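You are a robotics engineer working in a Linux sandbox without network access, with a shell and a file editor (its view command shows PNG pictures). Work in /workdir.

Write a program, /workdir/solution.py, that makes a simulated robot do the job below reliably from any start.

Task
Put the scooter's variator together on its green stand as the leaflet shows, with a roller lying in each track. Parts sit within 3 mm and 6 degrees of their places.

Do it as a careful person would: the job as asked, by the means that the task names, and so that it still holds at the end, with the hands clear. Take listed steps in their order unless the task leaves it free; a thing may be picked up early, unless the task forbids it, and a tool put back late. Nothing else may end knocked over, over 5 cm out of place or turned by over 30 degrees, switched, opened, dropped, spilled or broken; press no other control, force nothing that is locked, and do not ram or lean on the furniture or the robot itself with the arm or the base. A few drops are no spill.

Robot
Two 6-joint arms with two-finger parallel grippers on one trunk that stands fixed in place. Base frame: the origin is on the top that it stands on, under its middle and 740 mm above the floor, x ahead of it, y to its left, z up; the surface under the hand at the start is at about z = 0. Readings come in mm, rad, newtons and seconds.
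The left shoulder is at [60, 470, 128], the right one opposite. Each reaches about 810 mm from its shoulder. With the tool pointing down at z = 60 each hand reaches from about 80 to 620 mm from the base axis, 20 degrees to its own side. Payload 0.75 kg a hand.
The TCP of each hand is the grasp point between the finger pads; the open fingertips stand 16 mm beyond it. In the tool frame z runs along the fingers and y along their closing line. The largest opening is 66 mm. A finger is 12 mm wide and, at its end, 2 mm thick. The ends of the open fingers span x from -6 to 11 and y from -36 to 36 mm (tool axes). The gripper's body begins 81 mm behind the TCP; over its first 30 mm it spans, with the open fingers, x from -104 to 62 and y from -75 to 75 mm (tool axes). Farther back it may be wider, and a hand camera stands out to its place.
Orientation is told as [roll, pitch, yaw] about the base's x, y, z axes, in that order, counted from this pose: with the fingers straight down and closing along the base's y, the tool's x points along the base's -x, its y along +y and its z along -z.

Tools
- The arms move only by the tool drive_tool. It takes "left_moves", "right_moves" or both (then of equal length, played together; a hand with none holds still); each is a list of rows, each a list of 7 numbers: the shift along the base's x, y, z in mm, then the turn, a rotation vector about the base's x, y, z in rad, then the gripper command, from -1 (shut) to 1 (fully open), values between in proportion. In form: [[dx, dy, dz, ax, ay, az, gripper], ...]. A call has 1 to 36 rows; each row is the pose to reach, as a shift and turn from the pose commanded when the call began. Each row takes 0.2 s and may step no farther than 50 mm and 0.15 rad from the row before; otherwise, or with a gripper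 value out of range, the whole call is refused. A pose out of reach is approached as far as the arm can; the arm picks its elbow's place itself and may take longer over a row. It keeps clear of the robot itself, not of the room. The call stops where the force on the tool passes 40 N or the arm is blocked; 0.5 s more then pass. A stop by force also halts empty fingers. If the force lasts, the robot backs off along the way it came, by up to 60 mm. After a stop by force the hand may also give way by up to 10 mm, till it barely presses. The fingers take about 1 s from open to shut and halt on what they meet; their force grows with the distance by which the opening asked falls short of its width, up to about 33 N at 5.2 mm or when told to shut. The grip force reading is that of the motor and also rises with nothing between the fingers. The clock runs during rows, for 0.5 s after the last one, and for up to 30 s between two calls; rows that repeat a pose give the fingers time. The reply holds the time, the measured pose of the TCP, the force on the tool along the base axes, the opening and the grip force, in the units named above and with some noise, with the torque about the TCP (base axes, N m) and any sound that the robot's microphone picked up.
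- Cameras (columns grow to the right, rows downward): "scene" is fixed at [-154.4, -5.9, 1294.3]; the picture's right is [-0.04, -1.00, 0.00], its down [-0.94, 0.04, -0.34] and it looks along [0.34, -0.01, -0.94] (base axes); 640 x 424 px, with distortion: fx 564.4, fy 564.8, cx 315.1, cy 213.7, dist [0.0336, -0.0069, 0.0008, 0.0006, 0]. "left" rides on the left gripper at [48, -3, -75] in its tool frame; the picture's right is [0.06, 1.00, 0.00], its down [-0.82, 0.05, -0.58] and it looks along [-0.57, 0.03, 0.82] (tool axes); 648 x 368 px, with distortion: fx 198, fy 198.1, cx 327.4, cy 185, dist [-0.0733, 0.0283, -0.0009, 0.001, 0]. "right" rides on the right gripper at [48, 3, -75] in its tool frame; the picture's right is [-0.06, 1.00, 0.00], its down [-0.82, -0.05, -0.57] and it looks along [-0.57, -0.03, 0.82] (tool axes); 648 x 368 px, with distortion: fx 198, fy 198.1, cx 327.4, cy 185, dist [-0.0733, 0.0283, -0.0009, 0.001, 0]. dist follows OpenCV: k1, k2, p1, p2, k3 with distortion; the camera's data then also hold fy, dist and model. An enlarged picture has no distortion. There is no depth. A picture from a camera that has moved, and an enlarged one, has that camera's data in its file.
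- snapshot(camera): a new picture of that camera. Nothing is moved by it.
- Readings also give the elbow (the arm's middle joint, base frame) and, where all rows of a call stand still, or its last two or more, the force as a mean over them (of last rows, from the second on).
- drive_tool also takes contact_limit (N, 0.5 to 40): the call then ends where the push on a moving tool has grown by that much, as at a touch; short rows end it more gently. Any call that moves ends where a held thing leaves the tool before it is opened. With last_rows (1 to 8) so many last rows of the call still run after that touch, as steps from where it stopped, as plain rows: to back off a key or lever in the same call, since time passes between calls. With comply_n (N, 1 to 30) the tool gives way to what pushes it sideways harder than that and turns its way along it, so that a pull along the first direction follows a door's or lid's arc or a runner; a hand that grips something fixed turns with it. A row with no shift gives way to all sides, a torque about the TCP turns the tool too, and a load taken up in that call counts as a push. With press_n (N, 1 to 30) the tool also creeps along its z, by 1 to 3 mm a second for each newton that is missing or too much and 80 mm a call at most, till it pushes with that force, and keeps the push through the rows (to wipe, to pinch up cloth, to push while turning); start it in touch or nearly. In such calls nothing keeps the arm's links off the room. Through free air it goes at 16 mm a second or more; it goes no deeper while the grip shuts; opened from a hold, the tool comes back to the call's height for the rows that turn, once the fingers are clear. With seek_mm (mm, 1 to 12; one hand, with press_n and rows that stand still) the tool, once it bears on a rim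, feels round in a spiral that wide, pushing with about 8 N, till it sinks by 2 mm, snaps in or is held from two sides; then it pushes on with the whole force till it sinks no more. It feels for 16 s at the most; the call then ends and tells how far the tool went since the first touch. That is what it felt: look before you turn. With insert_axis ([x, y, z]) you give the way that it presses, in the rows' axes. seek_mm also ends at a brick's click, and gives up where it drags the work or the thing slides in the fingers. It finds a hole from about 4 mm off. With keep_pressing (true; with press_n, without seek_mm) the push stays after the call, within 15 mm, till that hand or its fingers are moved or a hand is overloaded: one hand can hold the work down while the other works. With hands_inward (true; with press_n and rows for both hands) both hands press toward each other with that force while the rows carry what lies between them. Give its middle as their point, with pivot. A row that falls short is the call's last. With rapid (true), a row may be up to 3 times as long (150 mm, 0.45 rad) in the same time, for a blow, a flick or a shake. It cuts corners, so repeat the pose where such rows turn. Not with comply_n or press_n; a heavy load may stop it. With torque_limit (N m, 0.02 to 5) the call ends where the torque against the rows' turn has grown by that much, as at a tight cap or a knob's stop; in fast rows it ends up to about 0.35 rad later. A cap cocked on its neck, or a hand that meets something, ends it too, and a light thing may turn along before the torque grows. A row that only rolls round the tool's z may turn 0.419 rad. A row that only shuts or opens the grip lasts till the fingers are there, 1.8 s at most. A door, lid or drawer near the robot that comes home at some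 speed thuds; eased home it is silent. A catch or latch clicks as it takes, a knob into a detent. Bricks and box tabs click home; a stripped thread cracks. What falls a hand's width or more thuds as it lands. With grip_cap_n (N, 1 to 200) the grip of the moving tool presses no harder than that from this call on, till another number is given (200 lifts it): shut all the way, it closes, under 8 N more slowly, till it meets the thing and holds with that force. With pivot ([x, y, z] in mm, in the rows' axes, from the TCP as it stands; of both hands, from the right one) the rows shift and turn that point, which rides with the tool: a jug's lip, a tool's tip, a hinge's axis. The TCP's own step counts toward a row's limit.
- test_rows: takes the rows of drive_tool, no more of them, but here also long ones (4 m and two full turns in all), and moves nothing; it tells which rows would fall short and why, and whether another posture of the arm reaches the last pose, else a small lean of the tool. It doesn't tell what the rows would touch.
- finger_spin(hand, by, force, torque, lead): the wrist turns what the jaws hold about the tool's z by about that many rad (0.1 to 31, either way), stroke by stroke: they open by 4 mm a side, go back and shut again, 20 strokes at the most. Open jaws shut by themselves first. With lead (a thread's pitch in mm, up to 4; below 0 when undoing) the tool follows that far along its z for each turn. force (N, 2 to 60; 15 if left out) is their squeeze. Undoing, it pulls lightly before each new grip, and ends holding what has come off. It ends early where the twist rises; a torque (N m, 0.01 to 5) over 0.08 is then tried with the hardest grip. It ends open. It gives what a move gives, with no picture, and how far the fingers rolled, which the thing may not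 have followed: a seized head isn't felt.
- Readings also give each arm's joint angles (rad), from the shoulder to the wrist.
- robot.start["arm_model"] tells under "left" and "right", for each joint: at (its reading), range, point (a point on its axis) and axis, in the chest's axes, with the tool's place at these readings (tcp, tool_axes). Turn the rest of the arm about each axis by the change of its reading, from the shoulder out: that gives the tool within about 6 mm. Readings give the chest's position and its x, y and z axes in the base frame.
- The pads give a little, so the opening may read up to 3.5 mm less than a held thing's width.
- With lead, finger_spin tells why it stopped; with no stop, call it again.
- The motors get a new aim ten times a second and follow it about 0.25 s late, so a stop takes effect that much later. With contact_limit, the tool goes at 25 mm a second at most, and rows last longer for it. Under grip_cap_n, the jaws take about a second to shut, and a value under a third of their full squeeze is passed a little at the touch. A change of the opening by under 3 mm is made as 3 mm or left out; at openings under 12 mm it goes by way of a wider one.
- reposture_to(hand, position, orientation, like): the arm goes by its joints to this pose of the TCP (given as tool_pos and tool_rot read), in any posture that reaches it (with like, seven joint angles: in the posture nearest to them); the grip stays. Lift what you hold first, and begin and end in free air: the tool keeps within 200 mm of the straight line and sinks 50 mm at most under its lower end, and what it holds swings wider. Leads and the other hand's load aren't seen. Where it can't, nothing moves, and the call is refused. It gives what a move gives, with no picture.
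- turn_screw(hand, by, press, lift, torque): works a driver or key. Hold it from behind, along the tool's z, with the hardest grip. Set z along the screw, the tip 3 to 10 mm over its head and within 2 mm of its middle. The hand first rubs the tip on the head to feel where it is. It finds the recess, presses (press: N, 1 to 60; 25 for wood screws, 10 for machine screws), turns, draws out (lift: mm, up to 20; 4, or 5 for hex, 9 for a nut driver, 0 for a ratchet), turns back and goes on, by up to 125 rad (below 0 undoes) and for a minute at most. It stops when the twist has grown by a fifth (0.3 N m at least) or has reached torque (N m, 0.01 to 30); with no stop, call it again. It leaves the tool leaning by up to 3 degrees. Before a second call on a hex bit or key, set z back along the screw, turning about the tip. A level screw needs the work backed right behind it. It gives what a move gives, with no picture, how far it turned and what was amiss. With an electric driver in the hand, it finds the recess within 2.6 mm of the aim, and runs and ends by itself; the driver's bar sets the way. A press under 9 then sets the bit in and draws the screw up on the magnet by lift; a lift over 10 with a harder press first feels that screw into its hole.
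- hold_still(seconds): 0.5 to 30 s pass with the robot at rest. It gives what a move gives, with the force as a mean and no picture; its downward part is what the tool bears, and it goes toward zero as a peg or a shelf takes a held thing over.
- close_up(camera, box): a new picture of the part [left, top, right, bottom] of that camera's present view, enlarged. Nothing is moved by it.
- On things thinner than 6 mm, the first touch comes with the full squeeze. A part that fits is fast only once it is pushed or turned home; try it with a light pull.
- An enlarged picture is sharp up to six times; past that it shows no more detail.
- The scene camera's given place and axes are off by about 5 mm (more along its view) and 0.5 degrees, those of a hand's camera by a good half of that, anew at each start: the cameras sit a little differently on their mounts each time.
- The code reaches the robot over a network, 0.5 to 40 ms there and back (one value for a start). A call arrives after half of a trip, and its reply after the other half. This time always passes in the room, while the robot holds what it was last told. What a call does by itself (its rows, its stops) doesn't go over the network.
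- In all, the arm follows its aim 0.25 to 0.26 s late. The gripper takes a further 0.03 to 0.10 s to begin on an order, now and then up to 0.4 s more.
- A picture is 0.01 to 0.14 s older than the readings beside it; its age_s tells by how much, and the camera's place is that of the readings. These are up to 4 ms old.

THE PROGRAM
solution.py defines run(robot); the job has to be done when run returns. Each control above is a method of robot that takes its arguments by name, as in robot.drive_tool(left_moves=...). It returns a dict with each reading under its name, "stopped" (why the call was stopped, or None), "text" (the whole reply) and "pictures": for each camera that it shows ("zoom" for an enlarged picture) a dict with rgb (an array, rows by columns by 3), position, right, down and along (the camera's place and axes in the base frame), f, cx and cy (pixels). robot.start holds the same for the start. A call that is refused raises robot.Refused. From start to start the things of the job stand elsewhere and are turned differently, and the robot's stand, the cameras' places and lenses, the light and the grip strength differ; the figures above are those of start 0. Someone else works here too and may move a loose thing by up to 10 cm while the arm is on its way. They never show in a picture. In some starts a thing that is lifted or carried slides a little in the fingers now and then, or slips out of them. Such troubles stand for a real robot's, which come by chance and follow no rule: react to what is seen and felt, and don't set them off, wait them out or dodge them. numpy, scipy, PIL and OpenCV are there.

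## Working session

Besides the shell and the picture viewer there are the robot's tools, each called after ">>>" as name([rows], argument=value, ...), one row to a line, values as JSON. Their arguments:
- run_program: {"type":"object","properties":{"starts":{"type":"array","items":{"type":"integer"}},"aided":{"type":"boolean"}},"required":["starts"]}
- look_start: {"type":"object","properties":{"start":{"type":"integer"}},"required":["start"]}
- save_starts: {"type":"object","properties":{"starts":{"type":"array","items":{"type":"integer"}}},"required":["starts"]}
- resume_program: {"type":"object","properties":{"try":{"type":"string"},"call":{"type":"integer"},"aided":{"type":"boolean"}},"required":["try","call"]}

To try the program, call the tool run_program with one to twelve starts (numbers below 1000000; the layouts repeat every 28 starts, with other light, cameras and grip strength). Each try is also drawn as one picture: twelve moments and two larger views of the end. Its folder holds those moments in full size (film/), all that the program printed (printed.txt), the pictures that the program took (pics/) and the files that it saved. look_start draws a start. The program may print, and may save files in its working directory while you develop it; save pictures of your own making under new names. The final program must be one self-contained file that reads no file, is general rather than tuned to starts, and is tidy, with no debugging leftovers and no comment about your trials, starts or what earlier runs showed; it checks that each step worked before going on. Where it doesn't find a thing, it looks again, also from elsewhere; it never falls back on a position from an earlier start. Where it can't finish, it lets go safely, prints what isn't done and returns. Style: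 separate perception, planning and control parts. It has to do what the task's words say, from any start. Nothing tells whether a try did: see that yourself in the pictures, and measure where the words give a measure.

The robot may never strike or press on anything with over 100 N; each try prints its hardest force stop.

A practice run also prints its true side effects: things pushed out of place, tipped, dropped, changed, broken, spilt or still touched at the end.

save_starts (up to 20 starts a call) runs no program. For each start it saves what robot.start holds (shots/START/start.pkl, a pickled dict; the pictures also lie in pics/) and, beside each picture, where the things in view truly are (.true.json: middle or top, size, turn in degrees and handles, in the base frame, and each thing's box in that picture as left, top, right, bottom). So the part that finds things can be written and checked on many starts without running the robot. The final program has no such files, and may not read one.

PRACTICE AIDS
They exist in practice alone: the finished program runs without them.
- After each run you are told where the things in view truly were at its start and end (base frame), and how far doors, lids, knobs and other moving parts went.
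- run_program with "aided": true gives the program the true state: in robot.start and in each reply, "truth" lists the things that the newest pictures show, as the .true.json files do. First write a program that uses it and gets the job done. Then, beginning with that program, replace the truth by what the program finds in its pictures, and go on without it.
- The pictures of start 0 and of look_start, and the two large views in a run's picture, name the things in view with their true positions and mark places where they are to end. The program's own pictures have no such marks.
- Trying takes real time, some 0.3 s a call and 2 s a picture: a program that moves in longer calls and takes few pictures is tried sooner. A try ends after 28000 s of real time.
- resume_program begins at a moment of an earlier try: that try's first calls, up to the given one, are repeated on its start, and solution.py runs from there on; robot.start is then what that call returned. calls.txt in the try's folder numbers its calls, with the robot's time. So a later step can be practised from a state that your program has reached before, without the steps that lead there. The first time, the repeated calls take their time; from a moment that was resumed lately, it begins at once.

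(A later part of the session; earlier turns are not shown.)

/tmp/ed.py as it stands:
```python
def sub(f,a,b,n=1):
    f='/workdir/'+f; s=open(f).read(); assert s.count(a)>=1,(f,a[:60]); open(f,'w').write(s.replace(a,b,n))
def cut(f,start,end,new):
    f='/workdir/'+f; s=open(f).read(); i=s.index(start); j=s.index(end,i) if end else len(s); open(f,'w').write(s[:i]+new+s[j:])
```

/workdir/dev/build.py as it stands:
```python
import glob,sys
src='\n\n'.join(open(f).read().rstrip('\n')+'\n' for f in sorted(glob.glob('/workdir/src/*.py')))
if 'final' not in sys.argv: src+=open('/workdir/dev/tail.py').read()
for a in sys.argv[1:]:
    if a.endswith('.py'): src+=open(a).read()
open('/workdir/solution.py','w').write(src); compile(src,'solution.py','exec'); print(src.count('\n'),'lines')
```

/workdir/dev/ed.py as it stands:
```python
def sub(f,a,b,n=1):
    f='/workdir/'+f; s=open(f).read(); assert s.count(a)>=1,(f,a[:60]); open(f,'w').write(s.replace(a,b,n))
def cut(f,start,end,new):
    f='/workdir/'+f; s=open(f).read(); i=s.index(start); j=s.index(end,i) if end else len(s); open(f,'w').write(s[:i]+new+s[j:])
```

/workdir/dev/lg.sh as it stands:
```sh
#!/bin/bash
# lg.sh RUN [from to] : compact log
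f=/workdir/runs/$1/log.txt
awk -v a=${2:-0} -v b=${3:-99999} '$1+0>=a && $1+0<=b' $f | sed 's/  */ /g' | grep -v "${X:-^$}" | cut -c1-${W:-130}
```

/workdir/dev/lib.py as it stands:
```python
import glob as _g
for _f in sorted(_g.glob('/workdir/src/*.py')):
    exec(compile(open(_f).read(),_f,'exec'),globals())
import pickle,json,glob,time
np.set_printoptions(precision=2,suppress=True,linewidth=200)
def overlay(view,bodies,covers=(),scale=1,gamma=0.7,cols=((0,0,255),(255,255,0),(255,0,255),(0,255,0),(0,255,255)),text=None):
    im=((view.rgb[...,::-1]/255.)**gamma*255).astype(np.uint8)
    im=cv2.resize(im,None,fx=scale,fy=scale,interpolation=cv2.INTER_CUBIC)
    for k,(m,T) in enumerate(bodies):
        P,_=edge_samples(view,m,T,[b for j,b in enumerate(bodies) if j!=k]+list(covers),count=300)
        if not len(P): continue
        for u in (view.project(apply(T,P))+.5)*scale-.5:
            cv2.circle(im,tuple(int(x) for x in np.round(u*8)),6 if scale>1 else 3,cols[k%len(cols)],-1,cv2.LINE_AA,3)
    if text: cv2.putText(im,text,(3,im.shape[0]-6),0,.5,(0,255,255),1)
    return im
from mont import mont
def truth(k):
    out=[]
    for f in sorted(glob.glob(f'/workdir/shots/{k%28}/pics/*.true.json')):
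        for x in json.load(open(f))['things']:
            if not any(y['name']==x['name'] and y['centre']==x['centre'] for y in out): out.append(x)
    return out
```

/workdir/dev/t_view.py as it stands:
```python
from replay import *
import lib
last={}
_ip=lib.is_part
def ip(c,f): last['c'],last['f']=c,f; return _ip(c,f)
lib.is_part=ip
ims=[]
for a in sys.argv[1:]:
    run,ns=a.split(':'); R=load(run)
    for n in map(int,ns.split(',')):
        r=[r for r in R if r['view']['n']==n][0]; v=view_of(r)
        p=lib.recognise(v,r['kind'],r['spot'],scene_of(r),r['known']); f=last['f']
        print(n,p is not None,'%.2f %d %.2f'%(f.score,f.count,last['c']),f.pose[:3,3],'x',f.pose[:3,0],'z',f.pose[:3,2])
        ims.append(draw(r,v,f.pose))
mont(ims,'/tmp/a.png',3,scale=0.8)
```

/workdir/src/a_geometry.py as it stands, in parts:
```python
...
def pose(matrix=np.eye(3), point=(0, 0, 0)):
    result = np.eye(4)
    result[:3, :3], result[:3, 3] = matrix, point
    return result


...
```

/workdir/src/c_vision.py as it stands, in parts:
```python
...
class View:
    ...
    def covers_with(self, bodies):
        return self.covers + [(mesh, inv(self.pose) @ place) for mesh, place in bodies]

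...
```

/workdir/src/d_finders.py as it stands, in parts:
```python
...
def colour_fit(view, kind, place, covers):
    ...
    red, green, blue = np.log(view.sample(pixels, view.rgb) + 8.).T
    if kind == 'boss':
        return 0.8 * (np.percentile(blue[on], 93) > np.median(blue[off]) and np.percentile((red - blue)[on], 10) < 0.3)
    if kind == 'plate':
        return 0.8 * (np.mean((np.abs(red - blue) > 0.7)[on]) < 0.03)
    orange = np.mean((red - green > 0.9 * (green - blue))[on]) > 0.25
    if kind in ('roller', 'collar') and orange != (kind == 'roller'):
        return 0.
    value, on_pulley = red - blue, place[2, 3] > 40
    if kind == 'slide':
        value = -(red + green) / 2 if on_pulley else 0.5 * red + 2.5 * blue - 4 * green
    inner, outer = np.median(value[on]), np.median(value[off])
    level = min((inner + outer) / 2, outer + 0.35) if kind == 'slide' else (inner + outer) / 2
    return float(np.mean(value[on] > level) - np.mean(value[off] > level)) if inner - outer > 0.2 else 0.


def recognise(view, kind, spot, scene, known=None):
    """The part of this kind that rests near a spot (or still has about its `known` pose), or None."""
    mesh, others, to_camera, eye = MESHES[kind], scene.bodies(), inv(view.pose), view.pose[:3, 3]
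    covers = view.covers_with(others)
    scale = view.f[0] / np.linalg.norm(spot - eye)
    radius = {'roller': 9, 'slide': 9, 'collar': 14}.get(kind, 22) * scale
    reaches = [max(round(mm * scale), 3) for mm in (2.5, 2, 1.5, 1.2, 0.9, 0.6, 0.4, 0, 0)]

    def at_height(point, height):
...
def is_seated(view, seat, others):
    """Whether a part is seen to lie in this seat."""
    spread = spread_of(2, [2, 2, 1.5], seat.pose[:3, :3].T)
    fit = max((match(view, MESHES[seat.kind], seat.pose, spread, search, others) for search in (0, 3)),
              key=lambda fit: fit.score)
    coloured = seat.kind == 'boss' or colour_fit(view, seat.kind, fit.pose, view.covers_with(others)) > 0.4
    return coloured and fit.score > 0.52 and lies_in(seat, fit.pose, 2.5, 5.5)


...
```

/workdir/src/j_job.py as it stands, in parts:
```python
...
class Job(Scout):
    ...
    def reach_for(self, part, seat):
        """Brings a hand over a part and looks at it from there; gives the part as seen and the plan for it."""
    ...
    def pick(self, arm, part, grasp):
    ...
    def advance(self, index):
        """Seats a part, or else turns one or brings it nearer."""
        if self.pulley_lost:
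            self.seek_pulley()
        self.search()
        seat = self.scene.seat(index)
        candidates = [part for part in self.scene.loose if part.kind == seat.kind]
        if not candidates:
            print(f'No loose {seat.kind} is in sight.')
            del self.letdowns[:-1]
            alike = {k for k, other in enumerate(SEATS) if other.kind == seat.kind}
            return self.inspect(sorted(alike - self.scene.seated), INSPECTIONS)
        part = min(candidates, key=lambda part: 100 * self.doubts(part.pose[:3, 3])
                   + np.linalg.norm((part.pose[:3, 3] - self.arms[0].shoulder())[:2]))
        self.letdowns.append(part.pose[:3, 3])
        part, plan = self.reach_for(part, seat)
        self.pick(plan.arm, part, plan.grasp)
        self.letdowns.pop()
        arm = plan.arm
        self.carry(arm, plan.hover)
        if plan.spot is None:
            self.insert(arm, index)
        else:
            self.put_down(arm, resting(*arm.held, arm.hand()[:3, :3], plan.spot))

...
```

```bash
cd /workdir/dev; python - <<'E'
from ed import *
f='src/d_finders.py'
cut(f,"    value, on_pulley = red","def recognise",'''    value = -(red + green) / 2 if kind == 'slide' else red - blue
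    inner, outer = np.median(value[on]), np.median(value[off])
    level = (inner + outer) / 2
    return float(np.mean(value[on] > level) - np.mean(value[off] > level)) if inner - outer > 0.17 else 0.


''')
E
(OMP_NUM_THREADS=1 python t_col.py 022_start130 022_start113 022_start120 022_start123 021_start102 > /tmp/o1 2>&1 &  OMP_NUM_THREADS=1 python t_col.py 022_start126 022_start127 022_start129 022_start137 021_start98 >/tmp/o2 2>&1; wait); cat /tmp/o1 /tmp/o2 | awk '$4!=$5 || ($4==1 && $8<0.6)' | head -50;  X='trim\|test_rows' ./lg.sh 022_start130 286 346 | grep -c "rec slide"; X='trim\|test_rows' ./lg.sh 022_start130 286 346 | grep "rec slide (-[0-9]*,-1[123]"
```

```text
start130 289 - 1 0 0.70 232 0.00
start130 296 - 1 0 0.65 251 0.00
start130 312 - 0 1 0.65 191 0.72
start130 320 - 1 0 0.66 180 0.00
start130 367 - 1 0 0.65 247 0.00
start130 381 - 0 1 0.74 106 0.88
start130 619 - 0 1 0.65 141 0.69
start130 713 - 1 1 0.74 132 0.56
start130 741 S 1 1 0 0 0.59
start130 768 - 0 1 0.72 112 0.67
start130 895 - 0 1 0.69 112 0.68
start130 1053 - 0 1 0.80 212 0.69
start130 1159 S 1 0 0 0 0.00
start130 1163 S 1 0 0 0 0.00
start130 1167 S 1 0 0 0 0.00
start130 1173 - 0 1 0.77 217 0.66
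start130 1174 - 0 1 0.71 199 0.64
start130 1175 - 1 0 0.76 186 0.00
start130 1196 - 1 0 0.50 85 0.00
start130 1211 - 0 1 0.75 192 0.60
start130 1212 - 0 1 0.76 175 0.69
start130 1231 - 1 0 0.69 197 0.00
start130 1288 H 1 0 0.53 663 0.70
start123 224 H 1 0 0.06 401 0.70
start126 55 - 1 0 0.58 160 0.56
start127 318 S 1 1 0 0 0.53
start127 331 S 1 1 0 0 0.58
start129 27 - 1 0 0.79 158 0.00
start129 266 H 1 0 0.12 459 0.70
start129 293 S 1 1 0 0 0.49
start129 330 S 1 1 0 0 0.46
start129 343 S 1 1 0 0 0.54
start137 27 - 0 1 0.66 83 0.63
start137 352 S 1 1 0 0 0.57
start98 27 - 0 1 0.73 197 0.76
start98 65 - 1 0 0.59 211 0.64
start98 121 - 0 1 0.52 159 0.91
start98 137 - 0 1 0.63 73 0.87
32
289 396 rec slide (-14,-131,14) -> None fit 0.70 232 col 0.00
296 403 rec slide (-9,-133,14) -> None fit 0.65 251 col 0.00
320 421 rec slide (-16,-132,14) -> None fit 0.66 180 col 0.00
346 451 rec slide (-15,-124,14) -> (-11.4,-121.4,15.6) z(0.5,-0.9,-0.0) yaw 44 fit 0.84 174 col 0.98
```

```bash
cd /workdir/dev; OMP_NUM_THREADS=1 python t_view.py 022_start130:312,381,768,289 022_start137:27 021_start98:137
```

```text
312 True 0.65 191 0.72 [-22.21  30.74  61.25] x [ 0.18  0.06 -0.98] z [0.85 0.49 0.19]
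381 True 0.74 106 0.88 [-30.7    0.89  50.76] x [-1.    0.01 -0.02] z [-0.01 -1.   -0.  ]
768 True 0.72 112 0.67 [-30.73   0.81  50.59] x [-1.    0.   -0.02] z [-0.01 -1.    0.01]
289 False 0.70 232 0.00 [ -10.39 -127.21   16.34] x [ 0.02 -0.01 -1.  ] z [-0.51  0.86 -0.02]
27 True 0.66 83 0.63 [-217.16  103.16    5.59] x [ 0.95 -0.27  0.14] z [0.23 0.94 0.24]
137 True 0.63 73 0.87 [-198.85  225.55    5.6 ] x [ 0.22  0.98 -0.02] z [-0.98  0.22  0.01]
```

View /tmp/a.png

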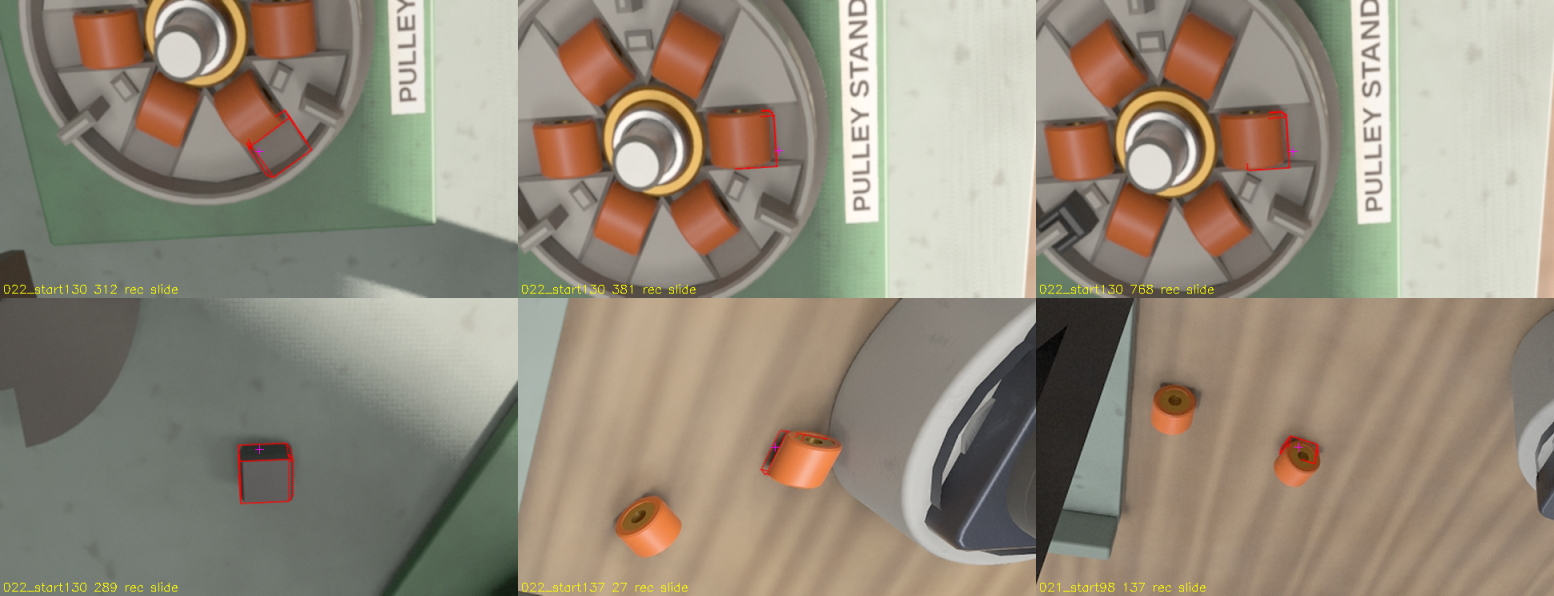

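```bash
cd /workdir/dev; python - <<'E'
from ed import *
f='src/d_finders.py'
cut(f,"    value = -(red + green) / 2 if kind == 'slide' else","def recognise",'''    value, least = red - blue, 0.17
    if kind == 'slide':
        on_pulley = place[2, 3] > 40
        value, least = (-(red + green) / 2, 0.4) if on_pulley else (0.5 * red + 2.5 * blue - 4 * green, 0.2)
    inner, outer = np.median(value[on]), np.median(value[off])
    level = (inner + outer) / 2
    return float(np.mean(value[on] > level) - np.mean(value[off] > level)) if inner - outer > least else 0.


''')
sub(f,"view.covers_with(others)) > 0.4","view.covers_with(others)) > 0.3")
E
(OMP_NUM_THREADS=1 python t_col.py 022_start130 022_start113 022_start120 022_start123 021_start102 021_start105 021_start109 > /tmp/o1 2>&1 &  OMP_NUM_THREADS=1 python t_col.py 022_start126 022_start127 022_start129 022_start137 021_start98 021_start86 021_start90 020_start32 020_start48 020_start83 >/tmp/o2 2>&1; wait); cat /tmp/o1 /tmp/o2 | awk '$4!=$5 || ($4==1 && $8<0.5)' | head -50
```

```text
start130 619 - 0 1 0.65 141 0.74
start130 664 - 0 1 0.61 104 0.69
start130 1053 - 0 1 0.80 212 0.69
start130 1159 S 1 0 0 0 0.00
start130 1163 S 1 0 0 0 0.00
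start130 1167 S 1 0 0 0 0.00
start130 1173 - 0 1 0.77 217 0.66
start130 1174 - 0 1 0.71 199 0.64
start130 1196 - 1 0 0.50 85 0.00
start130 1211 - 0 1 0.75 192 0.60
start130 1212 - 0 1 0.76 175 0.69
start123 224 H 1 0 0.06 401 0.70
start105 360 H 1 0 0.11 447 0.70
start129 27 - 1 0 0.79 158 0.00
start129 266 H 1 0 0.12 459 0.70
start129 293 S 1 1 0 0 0.49
start129 330 S 1 1 0 0 0.46
start98 27 - 0 1 0.73 197 0.90
start32 24 - 1 0 0.81 74 0.00
start83 57 - 1 0 0.27 182 0.00
```

```bash
cd /workdir/dev; OMP_NUM_THREADS=1 python t_view.py 022_start130:664,619 022_start129:27; sed -n '/^def colour_fit/,/^def find_held/p' ../src/d_finders.py | tail -62
```

```text
664 True 0.61 104 0.69 [-174.83  170.36    5.6 ] x [-0.03  1.   -0.01] z [ 1.    0.03 -0.  ]
619 True 0.65 141 0.74 [-175.51  165.11    6.97] x [0.35 0.94 0.01] z [ 0.01 -0.01  1.  ]
27 False 0.79 158 0.00 [103.8  258.12  16.38] x [ 0.48 -0.88 -0.01] z [-0.01 -0.01  1.  ]
    orange = np.mean((red - green > 0.9 * (green - blue))[on]) > 0.25
    if kind in ('roller', 'collar') and orange != (kind == 'roller'):
        return 0.
    value, least = red - blue, 0.17
    if kind == 'slide':
        on_pulley = place[2, 3] > 40
        value, least = (-(red + green) / 2, 0.4) if on_pulley else (0.5 * red + 2.5 * blue - 4 * green, 0.2)
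    inner, outer = np.median(value[on]), np.median(value[off])
    level = (inner + outer) / 2
    return float(np.mean(value[on] > level) - np.mean(value[off] > level)) if inner - outer > least else 0.


def recognise(view, kind, spot, scene, known=None):
    """The part of this kind that rests near a spot (or still has about its `known` pose), or None."""
    mesh, others, to_camera, eye = MESHES[kind], scene.bodies(), inv(view.pose), view.pose[:3, 3]
    covers = view.covers_with(others)
    scale = view.f[0] / np.linalg.norm(spot - eye)
    radius = {'roller': 9, 'slide': 9, 'collar': 14}.get(kind, 22) * scale
    reaches = [max(round(mm * scale), 3) for mm in (2.5, 2, 1.5, 1.2, 0.9, 0.6, 0.4, 0, 0)]

    def at_height(point, height):
        return eye + (point - eye) * (height - eye[2]) / (point[2] - eye[2])

    def located(place):
        found, quality = search_shift(view, mesh, to_camera @ place, radius, covers, max(round(scale), 3))
        return quality, pose(place[:3, :3], at_height((view.pose @ found)[:3, 3], place[2, 3]))

    def refined(place, tilt=1., sink=0.6):
        spread = spread_of([tilt, tilt, 15], [8, 8, sink], place[:3, :3].T)
        return match(view, mesh, place, spread, others=others, reaches=reaches)

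    def bevel_evidence(fit):
        expected_up = Z if known is None else known[:3, 2]
        return (fit.score - 0.4) * fit.count * (1 + 0.1 * fit.pose[:3, 2] @ (Z + expected_up))
    guesses = []
    for (matrix, lift, span), floor in product(RESTS[kind], scene.floors_near(spot, 25)):
        for yaw in np.radians(np.arange(0, span, {'slide': 20, 'roller': 15}.get(kind, 10))):
            quality, place = located(pose(rot_z(yaw) @ matrix, at_height(spot, floor + lift)))
            if floor in scene.floors_near(place[:3, 3], 7):
                guesses.append((quality, place))
    guesses = sorted(guesses, key=lambda guess: -guess[0])[:20 if kind == 'slide' else 8]
    fits = [refined(place) for _, place in guesses + ([] if known is None else [located(known)])]
    rated = []
    for fit in sorted(fits, key=lambda fit: (0.35 - fit.score) * np.sqrt(fit.count))[:4]:
        if kind == 'slide':
            fit = max(fit, refined(fit.pose @ UPSIDE_DOWN), key=bevel_evidence)
        depths = (0,) if known is None else (0, -3, 3)
        starts = [shift(*depth * unit(spot - eye)) @ fit.pose for depth in depths if fit.score > 0.3]
        leaning = max((refined(start, 8, 2) for start in starts), key=lambda fit: fit.score, default=fit)
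        fit = leaning if leaning.score > fit.score + 0.06 else fit
        colour = colour_fit(view, kind, fit.pose, covers) if fit.score > 0.45 else 0
        colour = max(colour, 0.7 * (kind == 'slide' and known is not None))
        rated.append(((fit.score - 0.35) * np.sqrt(fit.count) * colour, colour, fit))
    _, colour, fit = max(rated, key=lambda entry: entry[0], default=(0, 0, None))
    return Part(kind, fit.pose) if is_part(colour, fit) else None


def is_part(colour, fit):
    return colour > 0.5 and fit.score + 0.5 * colour > 0.95


def find_held(view, kind, hand, expected, others, radius):
```

View /tmp/a.png

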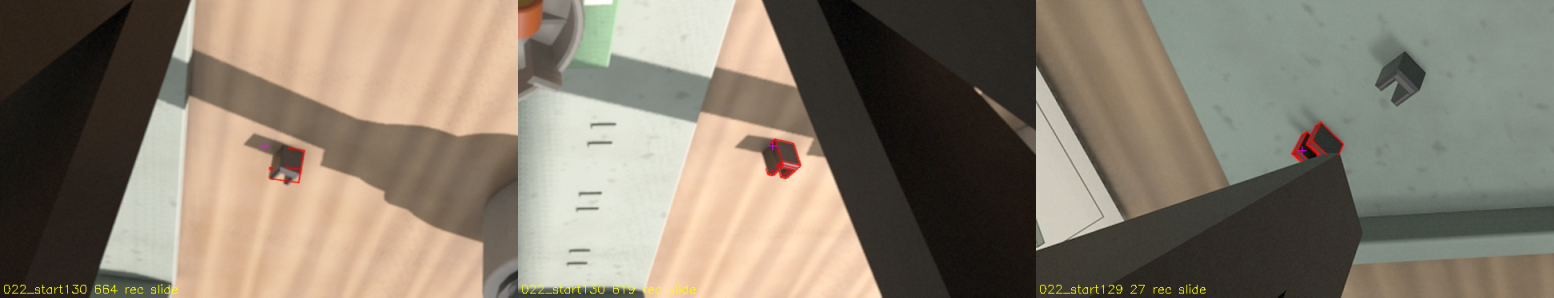

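```bash
cd /workdir/dev; python - <<'E'
from ed import *
f='src/j_job.py'
sub(f,'''        self.letdowns.append(part.pose[:3, 3])
        part, plan = self.reach_for(part, seat)
        self.pick(plan.arm, part, plan.grasp)
        self.letdowns.pop()
''','''        where = part.pose[:3, 3]
        self.letdowns.append(where)
        part, plan = self.reach_for(part, seat)
        self.pick(plan.arm, part, plan.grasp)
        self.letdowns = [point for point in self.letdowns if np.linalg.norm((point - where)[:2]) > 15]
''')
E
cd ..; python dev/build.py; mkdir -p backup; cp -r src backup/src_023
```

```text
1928 lines
```

>>> run_program(starts=[158,141,134,135,136,146,149,152,156,160])

```text
start 158: the program ran to its end; ended at 594 s after 398 calls; force stops 0; side effects: none; picture: runs/023_start158/film.png
truly, at the start (base frame, mm): pulley boss middle [214.0, -93.0, 28.0], turned 89.0 degrees; roller weight middle [283.0, -29.0, 18.0], turned 115.0 degrees; roller weight middle [210.0, -245.0, 18.0], turned 158.0 degrees; roller weight middle [283.0, 67.0, 18.0], turned -38.0 degrees; roller weight middle [213.0, -3.0, 18.0], turned 121.0 degrees; roller weight middle [245.0, 47.0, 18.0], turned 87.0 degrees; roller weight middle [320.0, 102.0, 18.0], turned 138.0 degrees; slide piece middle [491.0, -86.0, 6.0], turned 177.0 degrees; slide piece middle [470.0, -1.0, 17.0], turned -153.0 degrees; slide piece middle [363.0, 65.0, 17.0], turned 85.0 degrees; ramp plate middle [310.0, -395.0, 23.0], turned -90.0 degrees; thrust collar middle [463.0, -331.0, 13.0], turned 145.0 degrees; variator pulley middle [325.0, -180.0, 47.0], turned -90.0 degrees; variator job board middle [340.0, -180.0, 15.0], turned -90.0 degrees; leaflet middle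 [611.0, -193.0, 133.0], turned -92.0 degrees
truly, at the end (base frame, mm): pulley boss middle [325.0, -180.0, 44.0], turned 56.0 degrees; roller weight middle [313.0, -159.0, 54.0], turned 120.0 degrees; roller weight middle [349.0, -181.0, 54.0], turned 180.0 degrees; roller weight middle [313.0, -201.0, 54.0], turned -120.0 degrees; roller weight middle [337.0, -159.0, 54.0], turned 60.0 degrees; roller weight middle [301.0, -180.0, 54.0], turned 0.0 degrees; roller weight middle [337.0, -201.0, 54.0], turned 120.0 degrees; slide piece middle [356.0, -162.0, 62.0], turned 30.0 degrees; slide piece middle [325.0, -216.0, 62.0], turned -90.0 degrees; slide piece middle [295.0, -163.0, 62.0], turned 150.0 degrees; ramp plate middle [325.0, -180.0, 69.0], turned -91.0 degrees; thrust collar middle [325.0, -181.0, 78.0], turned 172.0 degrees; variator pulley middle [325.0, -180.0, 47.0], turned -90.0 degrees; variator job board middle [340.0, -180.0, 15.0], turned -90.0 degrees; yellow cloth middle [304.0, -678.0, 20.0], its own corners [[371.0, -580.0, 1.0], [299.0, -641.0, 1.0], [166.0, -679.0, 1.0], [406.0, -753.0, 1.0]], 32% lying open; leaflet middle [611.0, -193.0, 133.0], turned -92.0 degrees
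The variator is put together.

start 141: the program ran to its end; ended at 503 s after 365 calls; force stops 0; side effects: none; picture: runs/023_start141/film.png
truly, at the start (base frame, mm): pulley boss middle [136.0, -41.0, 19.0], turned -134.0 degrees; roller weight middle [308.0, -76.0, 18.0], turned -45.0 degrees; roller weight middle [122.0, 36.0, 9.0], turned -18.0 degrees; roller weight middle [331.0, 91.0, 18.0], turned 0.0 degrees; roller weight middle [102.0, -85.0, 9.0], turned -157.0 degrees; roller weight middle [51.0, -103.0, 9.0], turned -172.0 degrees; roller weight middle [290.0, 68.0, 18.0], turned -34.0 degrees; slide piece middle [342.0, -4.0, 17.0], turned 112.0 degrees; slide piece middle [426.0, 105.0, 17.0], turned -126.0 degrees; slide piece middle [458.0, 44.0, 17.0], turned -104.0 degrees; ramp plate middle [310.0, -395.0, 23.0], turned -90.0 degrees; thrust collar middle [464.0, -75.0, 13.0], turned 69.0 degrees; variator pulley middle [325.0, -180.0, 47.0], turned -90.0 degrees; variator job board middle [340.0, -180.0, 15.0], turned -90.0 degrees; leaflet middle [603.0, -186.0, 133.0], turned -91.0 degrees
truly, at the end (base frame, mm): pulley boss middle [325.0, -180.0, 44.0], turned -158.0 degrees; roller weight middle [312.0, -159.0, 54.0], turned -60.0 degrees; roller weight middle [300.0, -180.0, 54.0], turned 0.0 degrees; roller weight middle [338.0, -202.0, 54.0], turned -60.0 degrees; roller weight middle [337.0, -158.0, 54.0], turned -120.0 degrees; roller weight middle [312.0, -202.0, 54.0], turned 60.0 degrees; slide piece middle [355.0, -162.0, 62.0], turned 30.0 degrees; slide piece middle [324.0, -216.0, 62.0], turned -90.0 degrees; slide piece middle [294.0, -162.0, 62.0], turned 149.0 degrees; ramp plate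 middle [325.0, -180.0, 69.0], turned -91.0 degrees; thrust collar middle [325.0, -180.0, 78.0], turned 68.0 degrees; variator pulley middle [325.0, -180.0, 47.0], turned -90.0 degrees; variator job board middle [340.0, -180.0, 15.0], turned -90.0 degrees; yellow cloth middle [304.0, -677.0, 20.0], its own corners [[372.0, -580.0, 1.0], [300.0, -641.0, 1.0], [166.0, -679.0, 1.0], [406.0, -753.0, 1.0]], 32% lying open; leaflet middle [603.0, -186.0, 133.0], turned -91.0 degrees
The variator is put together.

start 134: the program ran to its end; ended at 520 s after 368 calls; force stops 0; side effects: none; picture: runs/023_start134/film.png
truly, at the start (base frame, mm): pulley boss middle [170.0, -96.0, 11.0], turned 90.0 degrees; roller weight middle [124.0, -288.0, 9.0], turned 165.0 degrees; roller weight middle [277.0, -5.0, 18.0], turned -9.0 degrees; roller weight middle [177.0, 101.0, 9.0], turned 8.0 degrees; roller weight middle [214.0, -145.0, 18.0], turned 152.0 degrees; roller weight middle [234.0, -291.0, 18.0], turned 158.0 degrees; roller weight middle [309.0, 98.0, 18.0], turned 88.0 degrees; slide piece middle [439.0, -160.0, 17.0], turned 1.0 degrees; slide piece middle [423.0, 37.0, 17.0], turned -132.0 degrees; slide piece middle [387.0, 187.0, 8.0], turned -100.0 degrees; ramp plate middle [310.0, -395.0, 23.0], turned -90.0 degrees; thrust collar middle [439.0, -297.0, 13.0], turned -176.0 degrees; variator pulley middle [325.0, -180.0, 47.0], turned -90.0 degrees; variator job board middle [340.0, -180.0, 15.0], turned -90.0 degrees; leaflet middle [607.0, -116.0, 133.0], turned -86.0 degrees
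truly, at the end (base frame, mm): roller weight middle [300.0, -180.0, 54.0], turned 180.0 degrees; roller weight middle [312.0, -159.0, 54.0], turned 120.0 degrees; roller weight middle [337.0, -201.0, 54.0], turned 120.0 degrees; slide piece middle [356.0, -162.0, 62.0], turned 30.0 degrees; slide piece middle [294.0, -163.0, 62.0], turned 150.0 degrees; slide piece middle [325.0, -215.0, 62.0], turned -90.0 degrees; ramp plate middle [325.0, -180.0, 69.0], turned -90.0 degrees; thrust collar middle [325.0, -180.0, 78.0], turned -146.0 degrees; variator pulley middle [325.0, -180.0, 47.0], turned -90.0 degrees; variator job board middle [340.0, -180.0, 15.0], turned -90.0 degrees; yellow cloth middle [304.0, -678.0, 20.0], its own corners [[371.0, -580.0, 1.0], [299.0, -641.0, 1.0], [166.0, -679.0, 1.0], [406.0, -753.0, 1.0]], 32% lying open; leaflet middle [607.0, -116.0, 133.0], turned -86.0 degrees
The variator is put together.

start 135: the program ran to its end; ended at 672 s after 435 calls; force stops 0; side effects: none; picture: runs/023_start135/film.png
truly, at the start (base frame, mm): pulley boss middle [179.0, -210.0, 11.0], turned 90.0 degrees; roller weight middle [123.0, 15.0, 9.0], turned -72.0 degrees; roller weight middle [129.0, -81.0, 9.0], turned -33.0 degrees; roller weight middle [183.0, 175.0, 7.0], turned 114.0 degrees; roller weight middle [217.0, -75.0, 18.0], turned 170.0 degrees; roller weight middle [162.0, 60.0, 9.0], turned 38.0 degrees; roller weight middle [291.0, 174.0, 18.0], turned -180.0 degrees; slide piece middle [430.0, -199.0, 17.0], turned 20.0 degrees; slide piece middle [404.0, 85.0, 17.0], turned -91.0 degrees; slide piece middle [467.0, 207.0, 17.0], turned -32.0 degrees; ramp plate middle [310.0, -295.0, 23.0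], turned -90.0 degrees; thrust collar middle [441.0, -24.0, 13.0], turned -13.0 degrees; variator pulley middle [325.0, -80.0, 47.0], turned -90.0 degrees; variator job board middle [340.0, -80.0, 15.0], turned -90.0 degrees; leaflet middle [609.0, -14.0, 133.0], turned -89.0 degrees
truly, at the end (base frame, mm): pulley boss middle [325.0, -80.0, 44.0], turned 123.0 degrees; roller weight middle [313.0, -59.0, 54.0], turned -60.0 degrees; roller weight middle [313.0, -102.0, 54.0], turned 59.0 degrees; roller weight middle [337.0, -59.0, 54.0], turned -120.0 degrees; roller weight middle [301.0, -80.0, 54.0], turned 2.0 degrees; roller weight middle [338.0, -102.0, 54.0], turned -61.0 degrees; slide piece middle [355.0, -63.0, 62.0], turned 30.0 degrees; slide piece middle [294.0, -63.0, 62.0], turned 150.0 degrees; slide piece middle [325.0, -116.0, 62.0], turned -90.0 degrees; ramp plate middle [325.0, -80.0, 69.0], turned -90.0 degrees; thrust collar middle [325.0, -80.0, 78.0], turned -3.0 degrees; yellow cloth middle [304.0, -577.0, 20.0], its own corners [[372.0, -480.0, 1.0], [299.0, -541.0, 1.0], [166.0, -579.0, 1.0], [406.0, -653.0, 1.0]], 32% lying open; variator pulley middle [325.0, -80.0, 47.0], turned -90.0 degrees; variator job board middle [340.0, -80.0, 15.0], turned -90.0 degrees
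The variator is put together.

start 136: the program ran to its end; ended at 516 s after 374 calls; force stops 0; side effects: none; picture: runs/023_start136/film.png
truly, at the start (base frame, mm): pulley boss middle [224.0, -55.0, 28.0], turned -77.0 degrees; roller weight middle [143.0, -19.0, 9.0], turned 160.0 degrees; roller weight middle [173.0, -189.0, 9.0], turned 70.0 degrees; roller weight middle [345.0, 84.0, 18.0], turned -76.0 degrees; roller weight middle [131.0, -281.0, 9.0], turned -174.0 degrees; roller weight middle [170.0, -69.0, 9.0], turned 33.0 degrees; roller weight middle [215.0, 93.0, 18.0], turned -146.0 degrees; slide piece middle [447.0, -243.0, 17.0], turned -130.0 degrees; slide piece middle [518.0, 80.0, 8.0], turned 139.0 degrees; slide piece middle [477.0, 177.0, 8.0], turned -99.0 degrees; ramp plate middle [310.0, -395.0, 23.0], turned -90.0 degrees; thrust collar middle [369.0, -39.0, 13.0], turned -148.0 degrees; variator pulley middle [325.0, -180.0, 47.0], turned -90.0 degrees; variator job board middle [340.0, -180.0, 15.0], turned -90.0 degrees; leaflet middle [613.0, -238.0, 133.0], turned -94.0 degrees
truly, at the end (base frame, mm): pulley boss middle [325.0, -180.0, 44.0], turned -78.0 degrees; roller weight middle [337.0, -201.0, 54.0], turned -60.0 degrees; roller weight middle [313.0, -159.0, 54.0], turned 120.0 degrees; roller weight middle [312.0, -201.0, 54.0], turned -120.0 degrees; slide piece middle [355.0, -162.0, 62.0], turned 30.0 degrees; slide piece middle [294.0, -163.0, 62.0], turned 150.0 degrees; slide piece middle [324.0, -216.0, 62.0], turned -90.0 degrees; ramp plate middle [325.0, -180.0, 69.0], turned -90.0 degrees; thrust collar middle [325.0, -180.0, 78.0], turned -175.0 degrees; variator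 pulley middle [325.0, -180.0, 47.0], turned -90.0 degrees; variator job board middle [340.0, -180.0, 15.0], turned -90.0 degrees; yellow cloth middle [304.0, -678.0, 20.0], its own corners [[371.0, -580.0, 1.0], [299.0, -641.0, 1.0], [166.0, -679.0, 1.0], [406.0, -753.0, 1.0]], 32% lying open; leaflet middle [613.0, -238.0, 133.0], turned -94.0 degrees
The variator is put together.

start 146: the program ran to its end; ended at 627 s after 419 calls; force stops 0; side effects: none; picture: runs/023_start146/film.png
truly, at the start (base frame, mm): pulley boss middle [220.0, -257.0, 28.0], turned -136.0 degrees; roller weight middle [119.0, 11.0, 9.0], turned 92.0 degrees; roller weight middle [216.0, -64.0, 18.0], turned 50.0 degrees; roller weight middle [247.0, 196.0, 18.0], turned 71.0 degrees; roller weight middle [132.0, -152.0, 9.0], turned -113.0 degrees; roller weight middle [269.0, 144.0, 18.0], turned -90.0 degrees; roller weight middle [263.0, 241.0, 9.0], turned -12.0 degrees; slide piece middle [452.0, 26.0, 17.0], turned 17.0 degrees; slide piece middle [388.0, 86.0, 17.0], turned -60.0 degrees; ramp plate middle [310.0, -295.0, 23.0], turned -90.0 degrees; thrust collar middle [404.0, -266.0, 13.0], turned 80.0 degrees; variator pulley middle [325.0, -80.0, 47.0], turned -90.0 degrees; variator job board middle [340.0, -80.0, 15.0], turned -90.0 degrees; leaflet middle [608.0, -33.0, 133.0], turned -86.0 degrees
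truly, at the end (base frame, mm): pulley boss middle [325.0, -80.0, 44.0], turned -136.0 degrees; roller weight middle [313.0, -58.0, 54.0], turned 120.0 degrees; roller weight middle [337.0, -58.0, 54.0], turned 60.0 degrees; roller weight middle [313.0, -101.0, 54.0], turned 61.0 degrees; roller weight middle [349.0, -80.0, 54.0], turned -179.0 degrees; roller weight middle [300.0, -80.0, 54.0], turned 179.0 degrees; roller weight middle [337.0, -102.0, 54.0], turned -58.0 degrees; slide piece middle [356.0, -62.0, 62.0], turned 30.0 degrees; slide piece middle [325.0, -116.0, 62.0], turned -90.0 degrees; slide piece middle [295.0, -62.0, 62.0], turned 150.0 degrees; ramp plate middle [325.0, -80.0, 69.0], turned -90.0 degrees; thrust collar middle [325.0, -80.0, 78.0], turned 112.0 degrees; yellow cloth middle [304.0, -578.0, 20.0], its own corners [[371.0, -480.0, 1.0], [299.0, -541.0, 1.0], [166.0, -579.0, 1.0], [406.0, -653.0, 1.0]], 32% lying open; variator pulley middle [325.0, -80.0, 47.0], turned -90.0 degrees; variator job board middle [340.0, -80.0, 15.0], turned -90.0 degrees
The variator is put together.

start 149: the program ran to its end; ended at 641 s after 439 calls; force stops 0; side effects: none; picture: runs/023_start149/film.png
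truly, at the start (base frame, mm): pulley boss middle [212.0, -157.0, 28.0], turned 123.0 degrees; roller weight middle [241.0, -238.0, 18.0], turned 166.0 degrees; roller weight middle [286.0, 128.0, 18.0], turned -78.0 degrees; roller weight middle [337.0, 264.0, 9.0], turned 57.0 degrees; roller weight middle [170.0, 17.0, 9.0], turned 174.0 degrees; roller weight middle [167.0, 158.0, 9.0], turned -128.0 degrees; roller weight middle [288.0, 207.0, 18.0], turned 5.0 degrees; slide piece middle [488.0, 67.0, 8.0], turned 83.0 degrees; slide piece middle [397.0, 136.0, 17.0], turned -117.0 degrees; slide piece middle [396.0, 82.0, 17.0], turned 14.0 degrees; ramp plate middle [310.0, -295.0, 23.0], turned -90.0 degrees; thrust collar middle [347.0, -210.0, 13.0], turned 18.0 degrees; variator pulley middle [325.0, -80.0, 47.0], turned -90.0 degrees; variator job board middle [340.0, -80.0, 15.0], turned -90.0 degrees; leaflet middle [619.0, -81.0, 133.0], turned -87.0 degrees
truly, at the end (base frame, mm): pulley boss middle [325.0, -80.0, 44.0], turned 123.0 degrees; roller weight middle [350.0, -80.0, 54.0], turned -180.0 degrees; roller weight middle [312.0, -58.0, 54.0], turned -60.0 degrees; roller weight middle [338.0, -102.0, 54.0], turned -60.0 degrees; roller weight middle [337.0, -58.0, 54.0], turned -120.0 degrees; roller weight middle [301.0, -80.0, 54.0], turned 179.0 degrees; roller weight middle [312.0, -102.0, 54.0], turned -120.0 degrees; slide piece middle [295.0, -62.0, 62.0], turned 150.0 degrees; slide piece middle [325.0, -115.0, 62.0], turned -90.0 degrees; slide piece middle [356.0, -62.0, 62.0], turned 30.0 degrees; ramp plate middle [325.0, -80.0, 69.0], turned -90.0 degrees; thrust collar middle [325.0, -80.0, 78.0], turned 18.0 degrees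; yellow cloth middle [304.0, -577.0, 20.0], its own corners [[372.0, -480.0, 1.0], [299.0, -541.0, 1.0], [166.0, -579.0, 1.0], [406.0, -653.0, 1.0]], 32% lying open; variator pulley middle [325.0, -80.0, 47.0], turned -90.0 degrees; variator job board middle [340.0, -80.0, 15.0], turned -90.0 degrees
Setback: a roller is not where it was
The variator is put together.

start 152: the program ran to its end; ended at 711 s after 443 calls; force stops 0; side effects: none; picture: runs/023_start152/film.png
truly, at the start (base frame, mm): pulley boss middle [174.0, -37.0, 28.0], turned 169.0 degrees; roller weight middle [133.0, 44.0, 7.0], turned 60.0 degrees; roller weight middle [157.0, 88.0, 18.0], turned 45.0 degrees; roller weight middle [290.0, 191.0, 18.0], turned 2.0 degrees; roller weight middle [222.0, 66.0, 18.0], turned 33.0 degrees; roller weight middle [88.0, 33.0, 9.0], turned -21.0 degrees; roller weight middle [158.0, 175.0, 18.0], turned 10.0 degrees; slide piece middle [394.0, -177.0, 17.0], turned -38.0 degrees; slide piece middle [316.0, 146.0, 17.0], turned -169.0 degrees; slide piece middle [340.0, 318.0, 8.0], turned 152.0 degrees; ramp plate middle [260.0, -295.0, 23.0], turned -90.0 degrees; thrust collar middle [375.0, -255.0, 13.0], turned -178.0 degrees; variator pulley middle [275.0, -80.0, 47.0], turned -90.0 degrees; variator job board middle [290.0, -80.0, 15.0], turned -90.0 degrees; leaflet middle [550.0, -68.0, 133.0], turned -91.0 degrees
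truly, at the end (base frame, mm): pulley boss middle [275.0, -80.0, 44.0], turned 160.0 degrees; roller weight middle [287.0, -58.0, 54.0], turned 60.0 degrees; roller weight middle [250.0, -80.0, 54.0], turned 0.0 degrees; roller weight middle [288.0, -102.0, 54.0], turned 120.0 degrees; roller weight middle [262.0, -59.0, 54.0], turned 120.0 degrees; roller weight middle [262.0, -102.0, 54.0], turned 60.0 degrees; slide piece middle [306.0, -62.0, 62.0], turned 30.0 degrees; slide piece middle [244.0, -62.0, 62.0], turned 150.0 degrees; slide piece middle [275.0, -115.0, 62.0], turned -90.0 degrees; ramp plate middle [275.0, -80.0, 69.0], turned -90.0 degrees; thrust collar middle [275.0, -80.0, 78.0], turned -149.0 degrees; yellow cloth middle [254.0, -578.0, 20.0], its own corners [[321.0, -480.0, 1.0], [249.0, -541.0, 1.0], [116.0, -579.0, 1.0], [356.0, -653.0, 1.0]], 32% lying open; variator pulley middle [275.0, -80.0, 47.0], turned -90.0 degrees; variator job board middle [290.0, -80.0, 15.0], turned -90.0 degrees; leaflet middle [550.0, -68.0, 133.0], turned -91.0 degrees
Setback: a roller is not where it was
The variator is put together.

start 156: the program ran to its end; ended at 577 s after 382 calls; force stops 0; side effects: none; picture: runs/023_start156/film.png
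truly, at the start (base frame, mm): pulley boss middle [134.0, -76.0, 19.0], turned -175.0 degrees; roller weight middle [99.0, 13.0, 9.0], turned 89.0 degrees; roller weight middle [229.0, -142.0, 18.0], turned 32.0 degrees; roller weight middle [227.0, 85.0, 18.0], turned 103.0 degrees; roller weight middle [230.0, -248.0, 18.0], turned -10.0 degrees; roller weight middle [292.0, -69.0, 18.0], turned -142.0 degrees; roller weight middle [280.0, 106.0, 18.0], turned -176.0 degrees; slide piece middle [463.0, -217.0, 17.0], turned -151.0 degrees; slide piece middle [379.0, 92.0, 17.0], turned -41.0 degrees; slide piece middle [377.0, 165.0, 8.0], turned -24.0 degrees; ramp plate middle [310.0, -395.0, 23.0], turned -90.0 degrees; thrust collar middle [425.0, -273.0, 13.0], turned -179.0 degrees; variator pulley middle [325.0, -180.0, 47.0], turned -90.0 degrees; variator job board middle [340.0, -180.0, 15.0], turned -90.0 degrees; leaflet middle [619.0, -233.0, 133.0], turned -92.0 degrees
truly, at the end (base frame, mm): roller weight middle [337.0, -159.0, 54.0], turned 60.0 degrees; roller weight middle [313.0, -201.0, 54.0], turned 60.0 degrees; roller weight middle [313.0, -159.0, 54.0], turned -60.0 degrees; roller weight middle [337.0, -201.0, 54.0], turned 123.0 degrees; slide piece middle [356.0, -162.0, 62.0], turned 30.0 degrees; slide piece middle [294.0, -162.0, 62.0], turned 150.0 degrees; slide piece middle [325.0, -215.0, 62.0], turned -90.0 degrees; ramp plate middle [325.0, -180.0, 69.0], turned -90.0 degrees; thrust collar middle [325.0, -180.0, 78.0], turned -149.0 degrees; variator pulley middle [325.0, -180.0, 47.0], turned -90.0 degrees; variator job board middle [340.0, -180.0, 15.0], turned -90.0 degrees; yellow cloth middle [304.0, -678.0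, 20.0], its own corners [[371.0, -580.0, 1.0], [299.0, -641.0, 1.0], [166.0, -679.0, 1.0], [406.0, -753.0, 1.0]], 32% lying open; leaflet middle [619.0, -233.0, 133.0], turned -92.0 degrees
The variator is put together.

start 160: the program ran to its end; ended at 649 s after 444 calls; force stops 0; side effects: none; picture: runs/023_start160/film.png
truly, at the start (base frame, mm): pulley boss middle [84.0, -30.0, 19.0], turned -77.0 degrees; roller weight middle [46.0, 65.0, 9.0], turned -149.0 degrees; roller weight middle [156.0, 91.0, 18.0], turned -89.0 degrees; roller weight middle [249.0, 207.0, 18.0], turned -165.0 degrees; roller weight middle [159.0, -172.0, 18.0], turned 25.0 degrees; roller weight middle [113.0, 33.0, 9.0], turned -51.0 degrees; roller weight middle [170.0, 193.0, 18.0], turned -168.0 degrees; slide piece middle [405.0, -74.0, 17.0], turned 176.0 degrees; slide piece middle [421.0, 104.0, 17.0], turned -62.0 degrees; slide piece middle [369.0, 82.0, 17.0], turned 157.0 degrees; ramp plate middle [260.0, -295.0, 23.0], turned -90.0 degrees; thrust collar middle [405.0, -219.0, 13.0], turned 28.0 degrees; variator pulley middle [275.0, -80.0, 47.0], turned -90.0 degrees; variator job board middle [290.0, -80.0, 15.0], turned -90.0 degrees; leaflet middle [552.0, -26.0, 133.0], turned -93.0 degrees
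truly, at the end (base frame, mm): pulley boss middle [274.0, -80.0, 44.0], turned -86.0 degrees; roller weight middle [251.0, -80.0, 54.0], turned -180.0 degrees; roller weight middle [288.0, -102.0, 54.0], turned -60.0 degrees; roller weight middle [300.0, -80.0, 54.0], turned 0.0 degrees; roller weight middle [287.0, -60.0, 54.0], turned -120.0 degrees; roller weight middle [262.0, -101.0, 54.0], turned -120.0 degrees; slide piece middle [305.0, -62.0, 62.0], turned 30.0 degrees; slide piece middle [275.0, -116.0, 62.0], turned -90.0 degrees; slide piece middle [244.0, -63.0, 62.0], turned 150.0 degrees; ramp plate middle [274.0, -80.0, 69.0], turned -90.0 degrees; thrust collar middle [275.0, -80.0, 78.0], turned 59.0 degrees; yellow cloth middle [254.0, -578.0, 20.0], its own corners [[321.0, -480.0, 1.0], [249.0, -541.0, 1.0], [116.0, -579.0, 1.0], [356.0, -653.0, 1.0]], 32% lying open; variator pulley middle [275.0, -80.0, 47.0], turned -90.0 degrees; variator job board middle [290.0, -80.0, 15.0], turned -90.0 degrees
Setback: a slide is not where it was
The variator is put together.
```

```bash
cd /workdir; cp -r src backup/src_023_ok; python dev/build.py final; cp solution.py backup/final_023.py
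grep -l STOPPED runs/0[12]*/log.txt | wc -l; ls -d runs/0[12]* | wc -l; grep STOPPED runs/0[12]*/log.txt | cut -c1-130 | tail -8; grep "seat slide" runs/023_start158/log.txt runs/022_start126/log.txt | awk '{print $1,$2}' | tr '\n' ' '
```

```text
1847 lines
2
56
runs/019_start32/log.txt: 56    54 STOPPED stopped in row 3 (right hand): the held thing left the tool; the commanded pose is now 
runs/019_start32/log.txt: 72    74 STOPPED stopped in row 3 (right hand): the held thing left the tool; the commanded pose is now 
runs/019_start32/log.txt:488   868 STOPPED stopped in row 4 (right hand): the held thing left the tool; the commanded pose is now 
runs/019_start48/log.txt:256   428 STOPPED stopped in row 10 (right hand): the held thing left the tool; the commanded pose is now
runs/023_start158/log.txt:268 403 runs/023_start158/log.txt:305 470 runs/023_start158/log.txt:340 528 runs/023_start158/log.txt:352 532 runs/023_start158/log.txt:353 532 runs/023_start158/log.txt:354 532 runs/022_start126/log.txt:247 332 runs/022_start126/log.txt:298 436 runs/022_start126/log.txt:338 514 runs/022_start126/log.txt:350 519 runs/022_start126/log.txt:351 519 runs/022_start126/log.txt:352 519 
```

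```bash
cd /workdir; ls; wc -l solution.py src/*.py; ls runs | tail -12; cmp solution.py backup/final_023.py && echo same
```

```text
backup
dev
pics
runs
shots
solution.py
src
start0
  1847 solution.py
     8 src/0_head.py
   155 src/a_geometry.py
   146 src/b_shapes.py
   192 src/c_vision.py
   221 src/d_finders.py
    79 src/e_chain.py
    67 src/f_calibration.py
    62 src/g_terrain.py
   224 src/h_plans.py
   291 src/i_arm.py
   382 src/j_job.py
  3674 total
022_start130
022_start137
023_start134
023_start135
023_start136
023_start141
023_start146
023_start149
023_start152
023_start156
023_start158
023_start160
same
```

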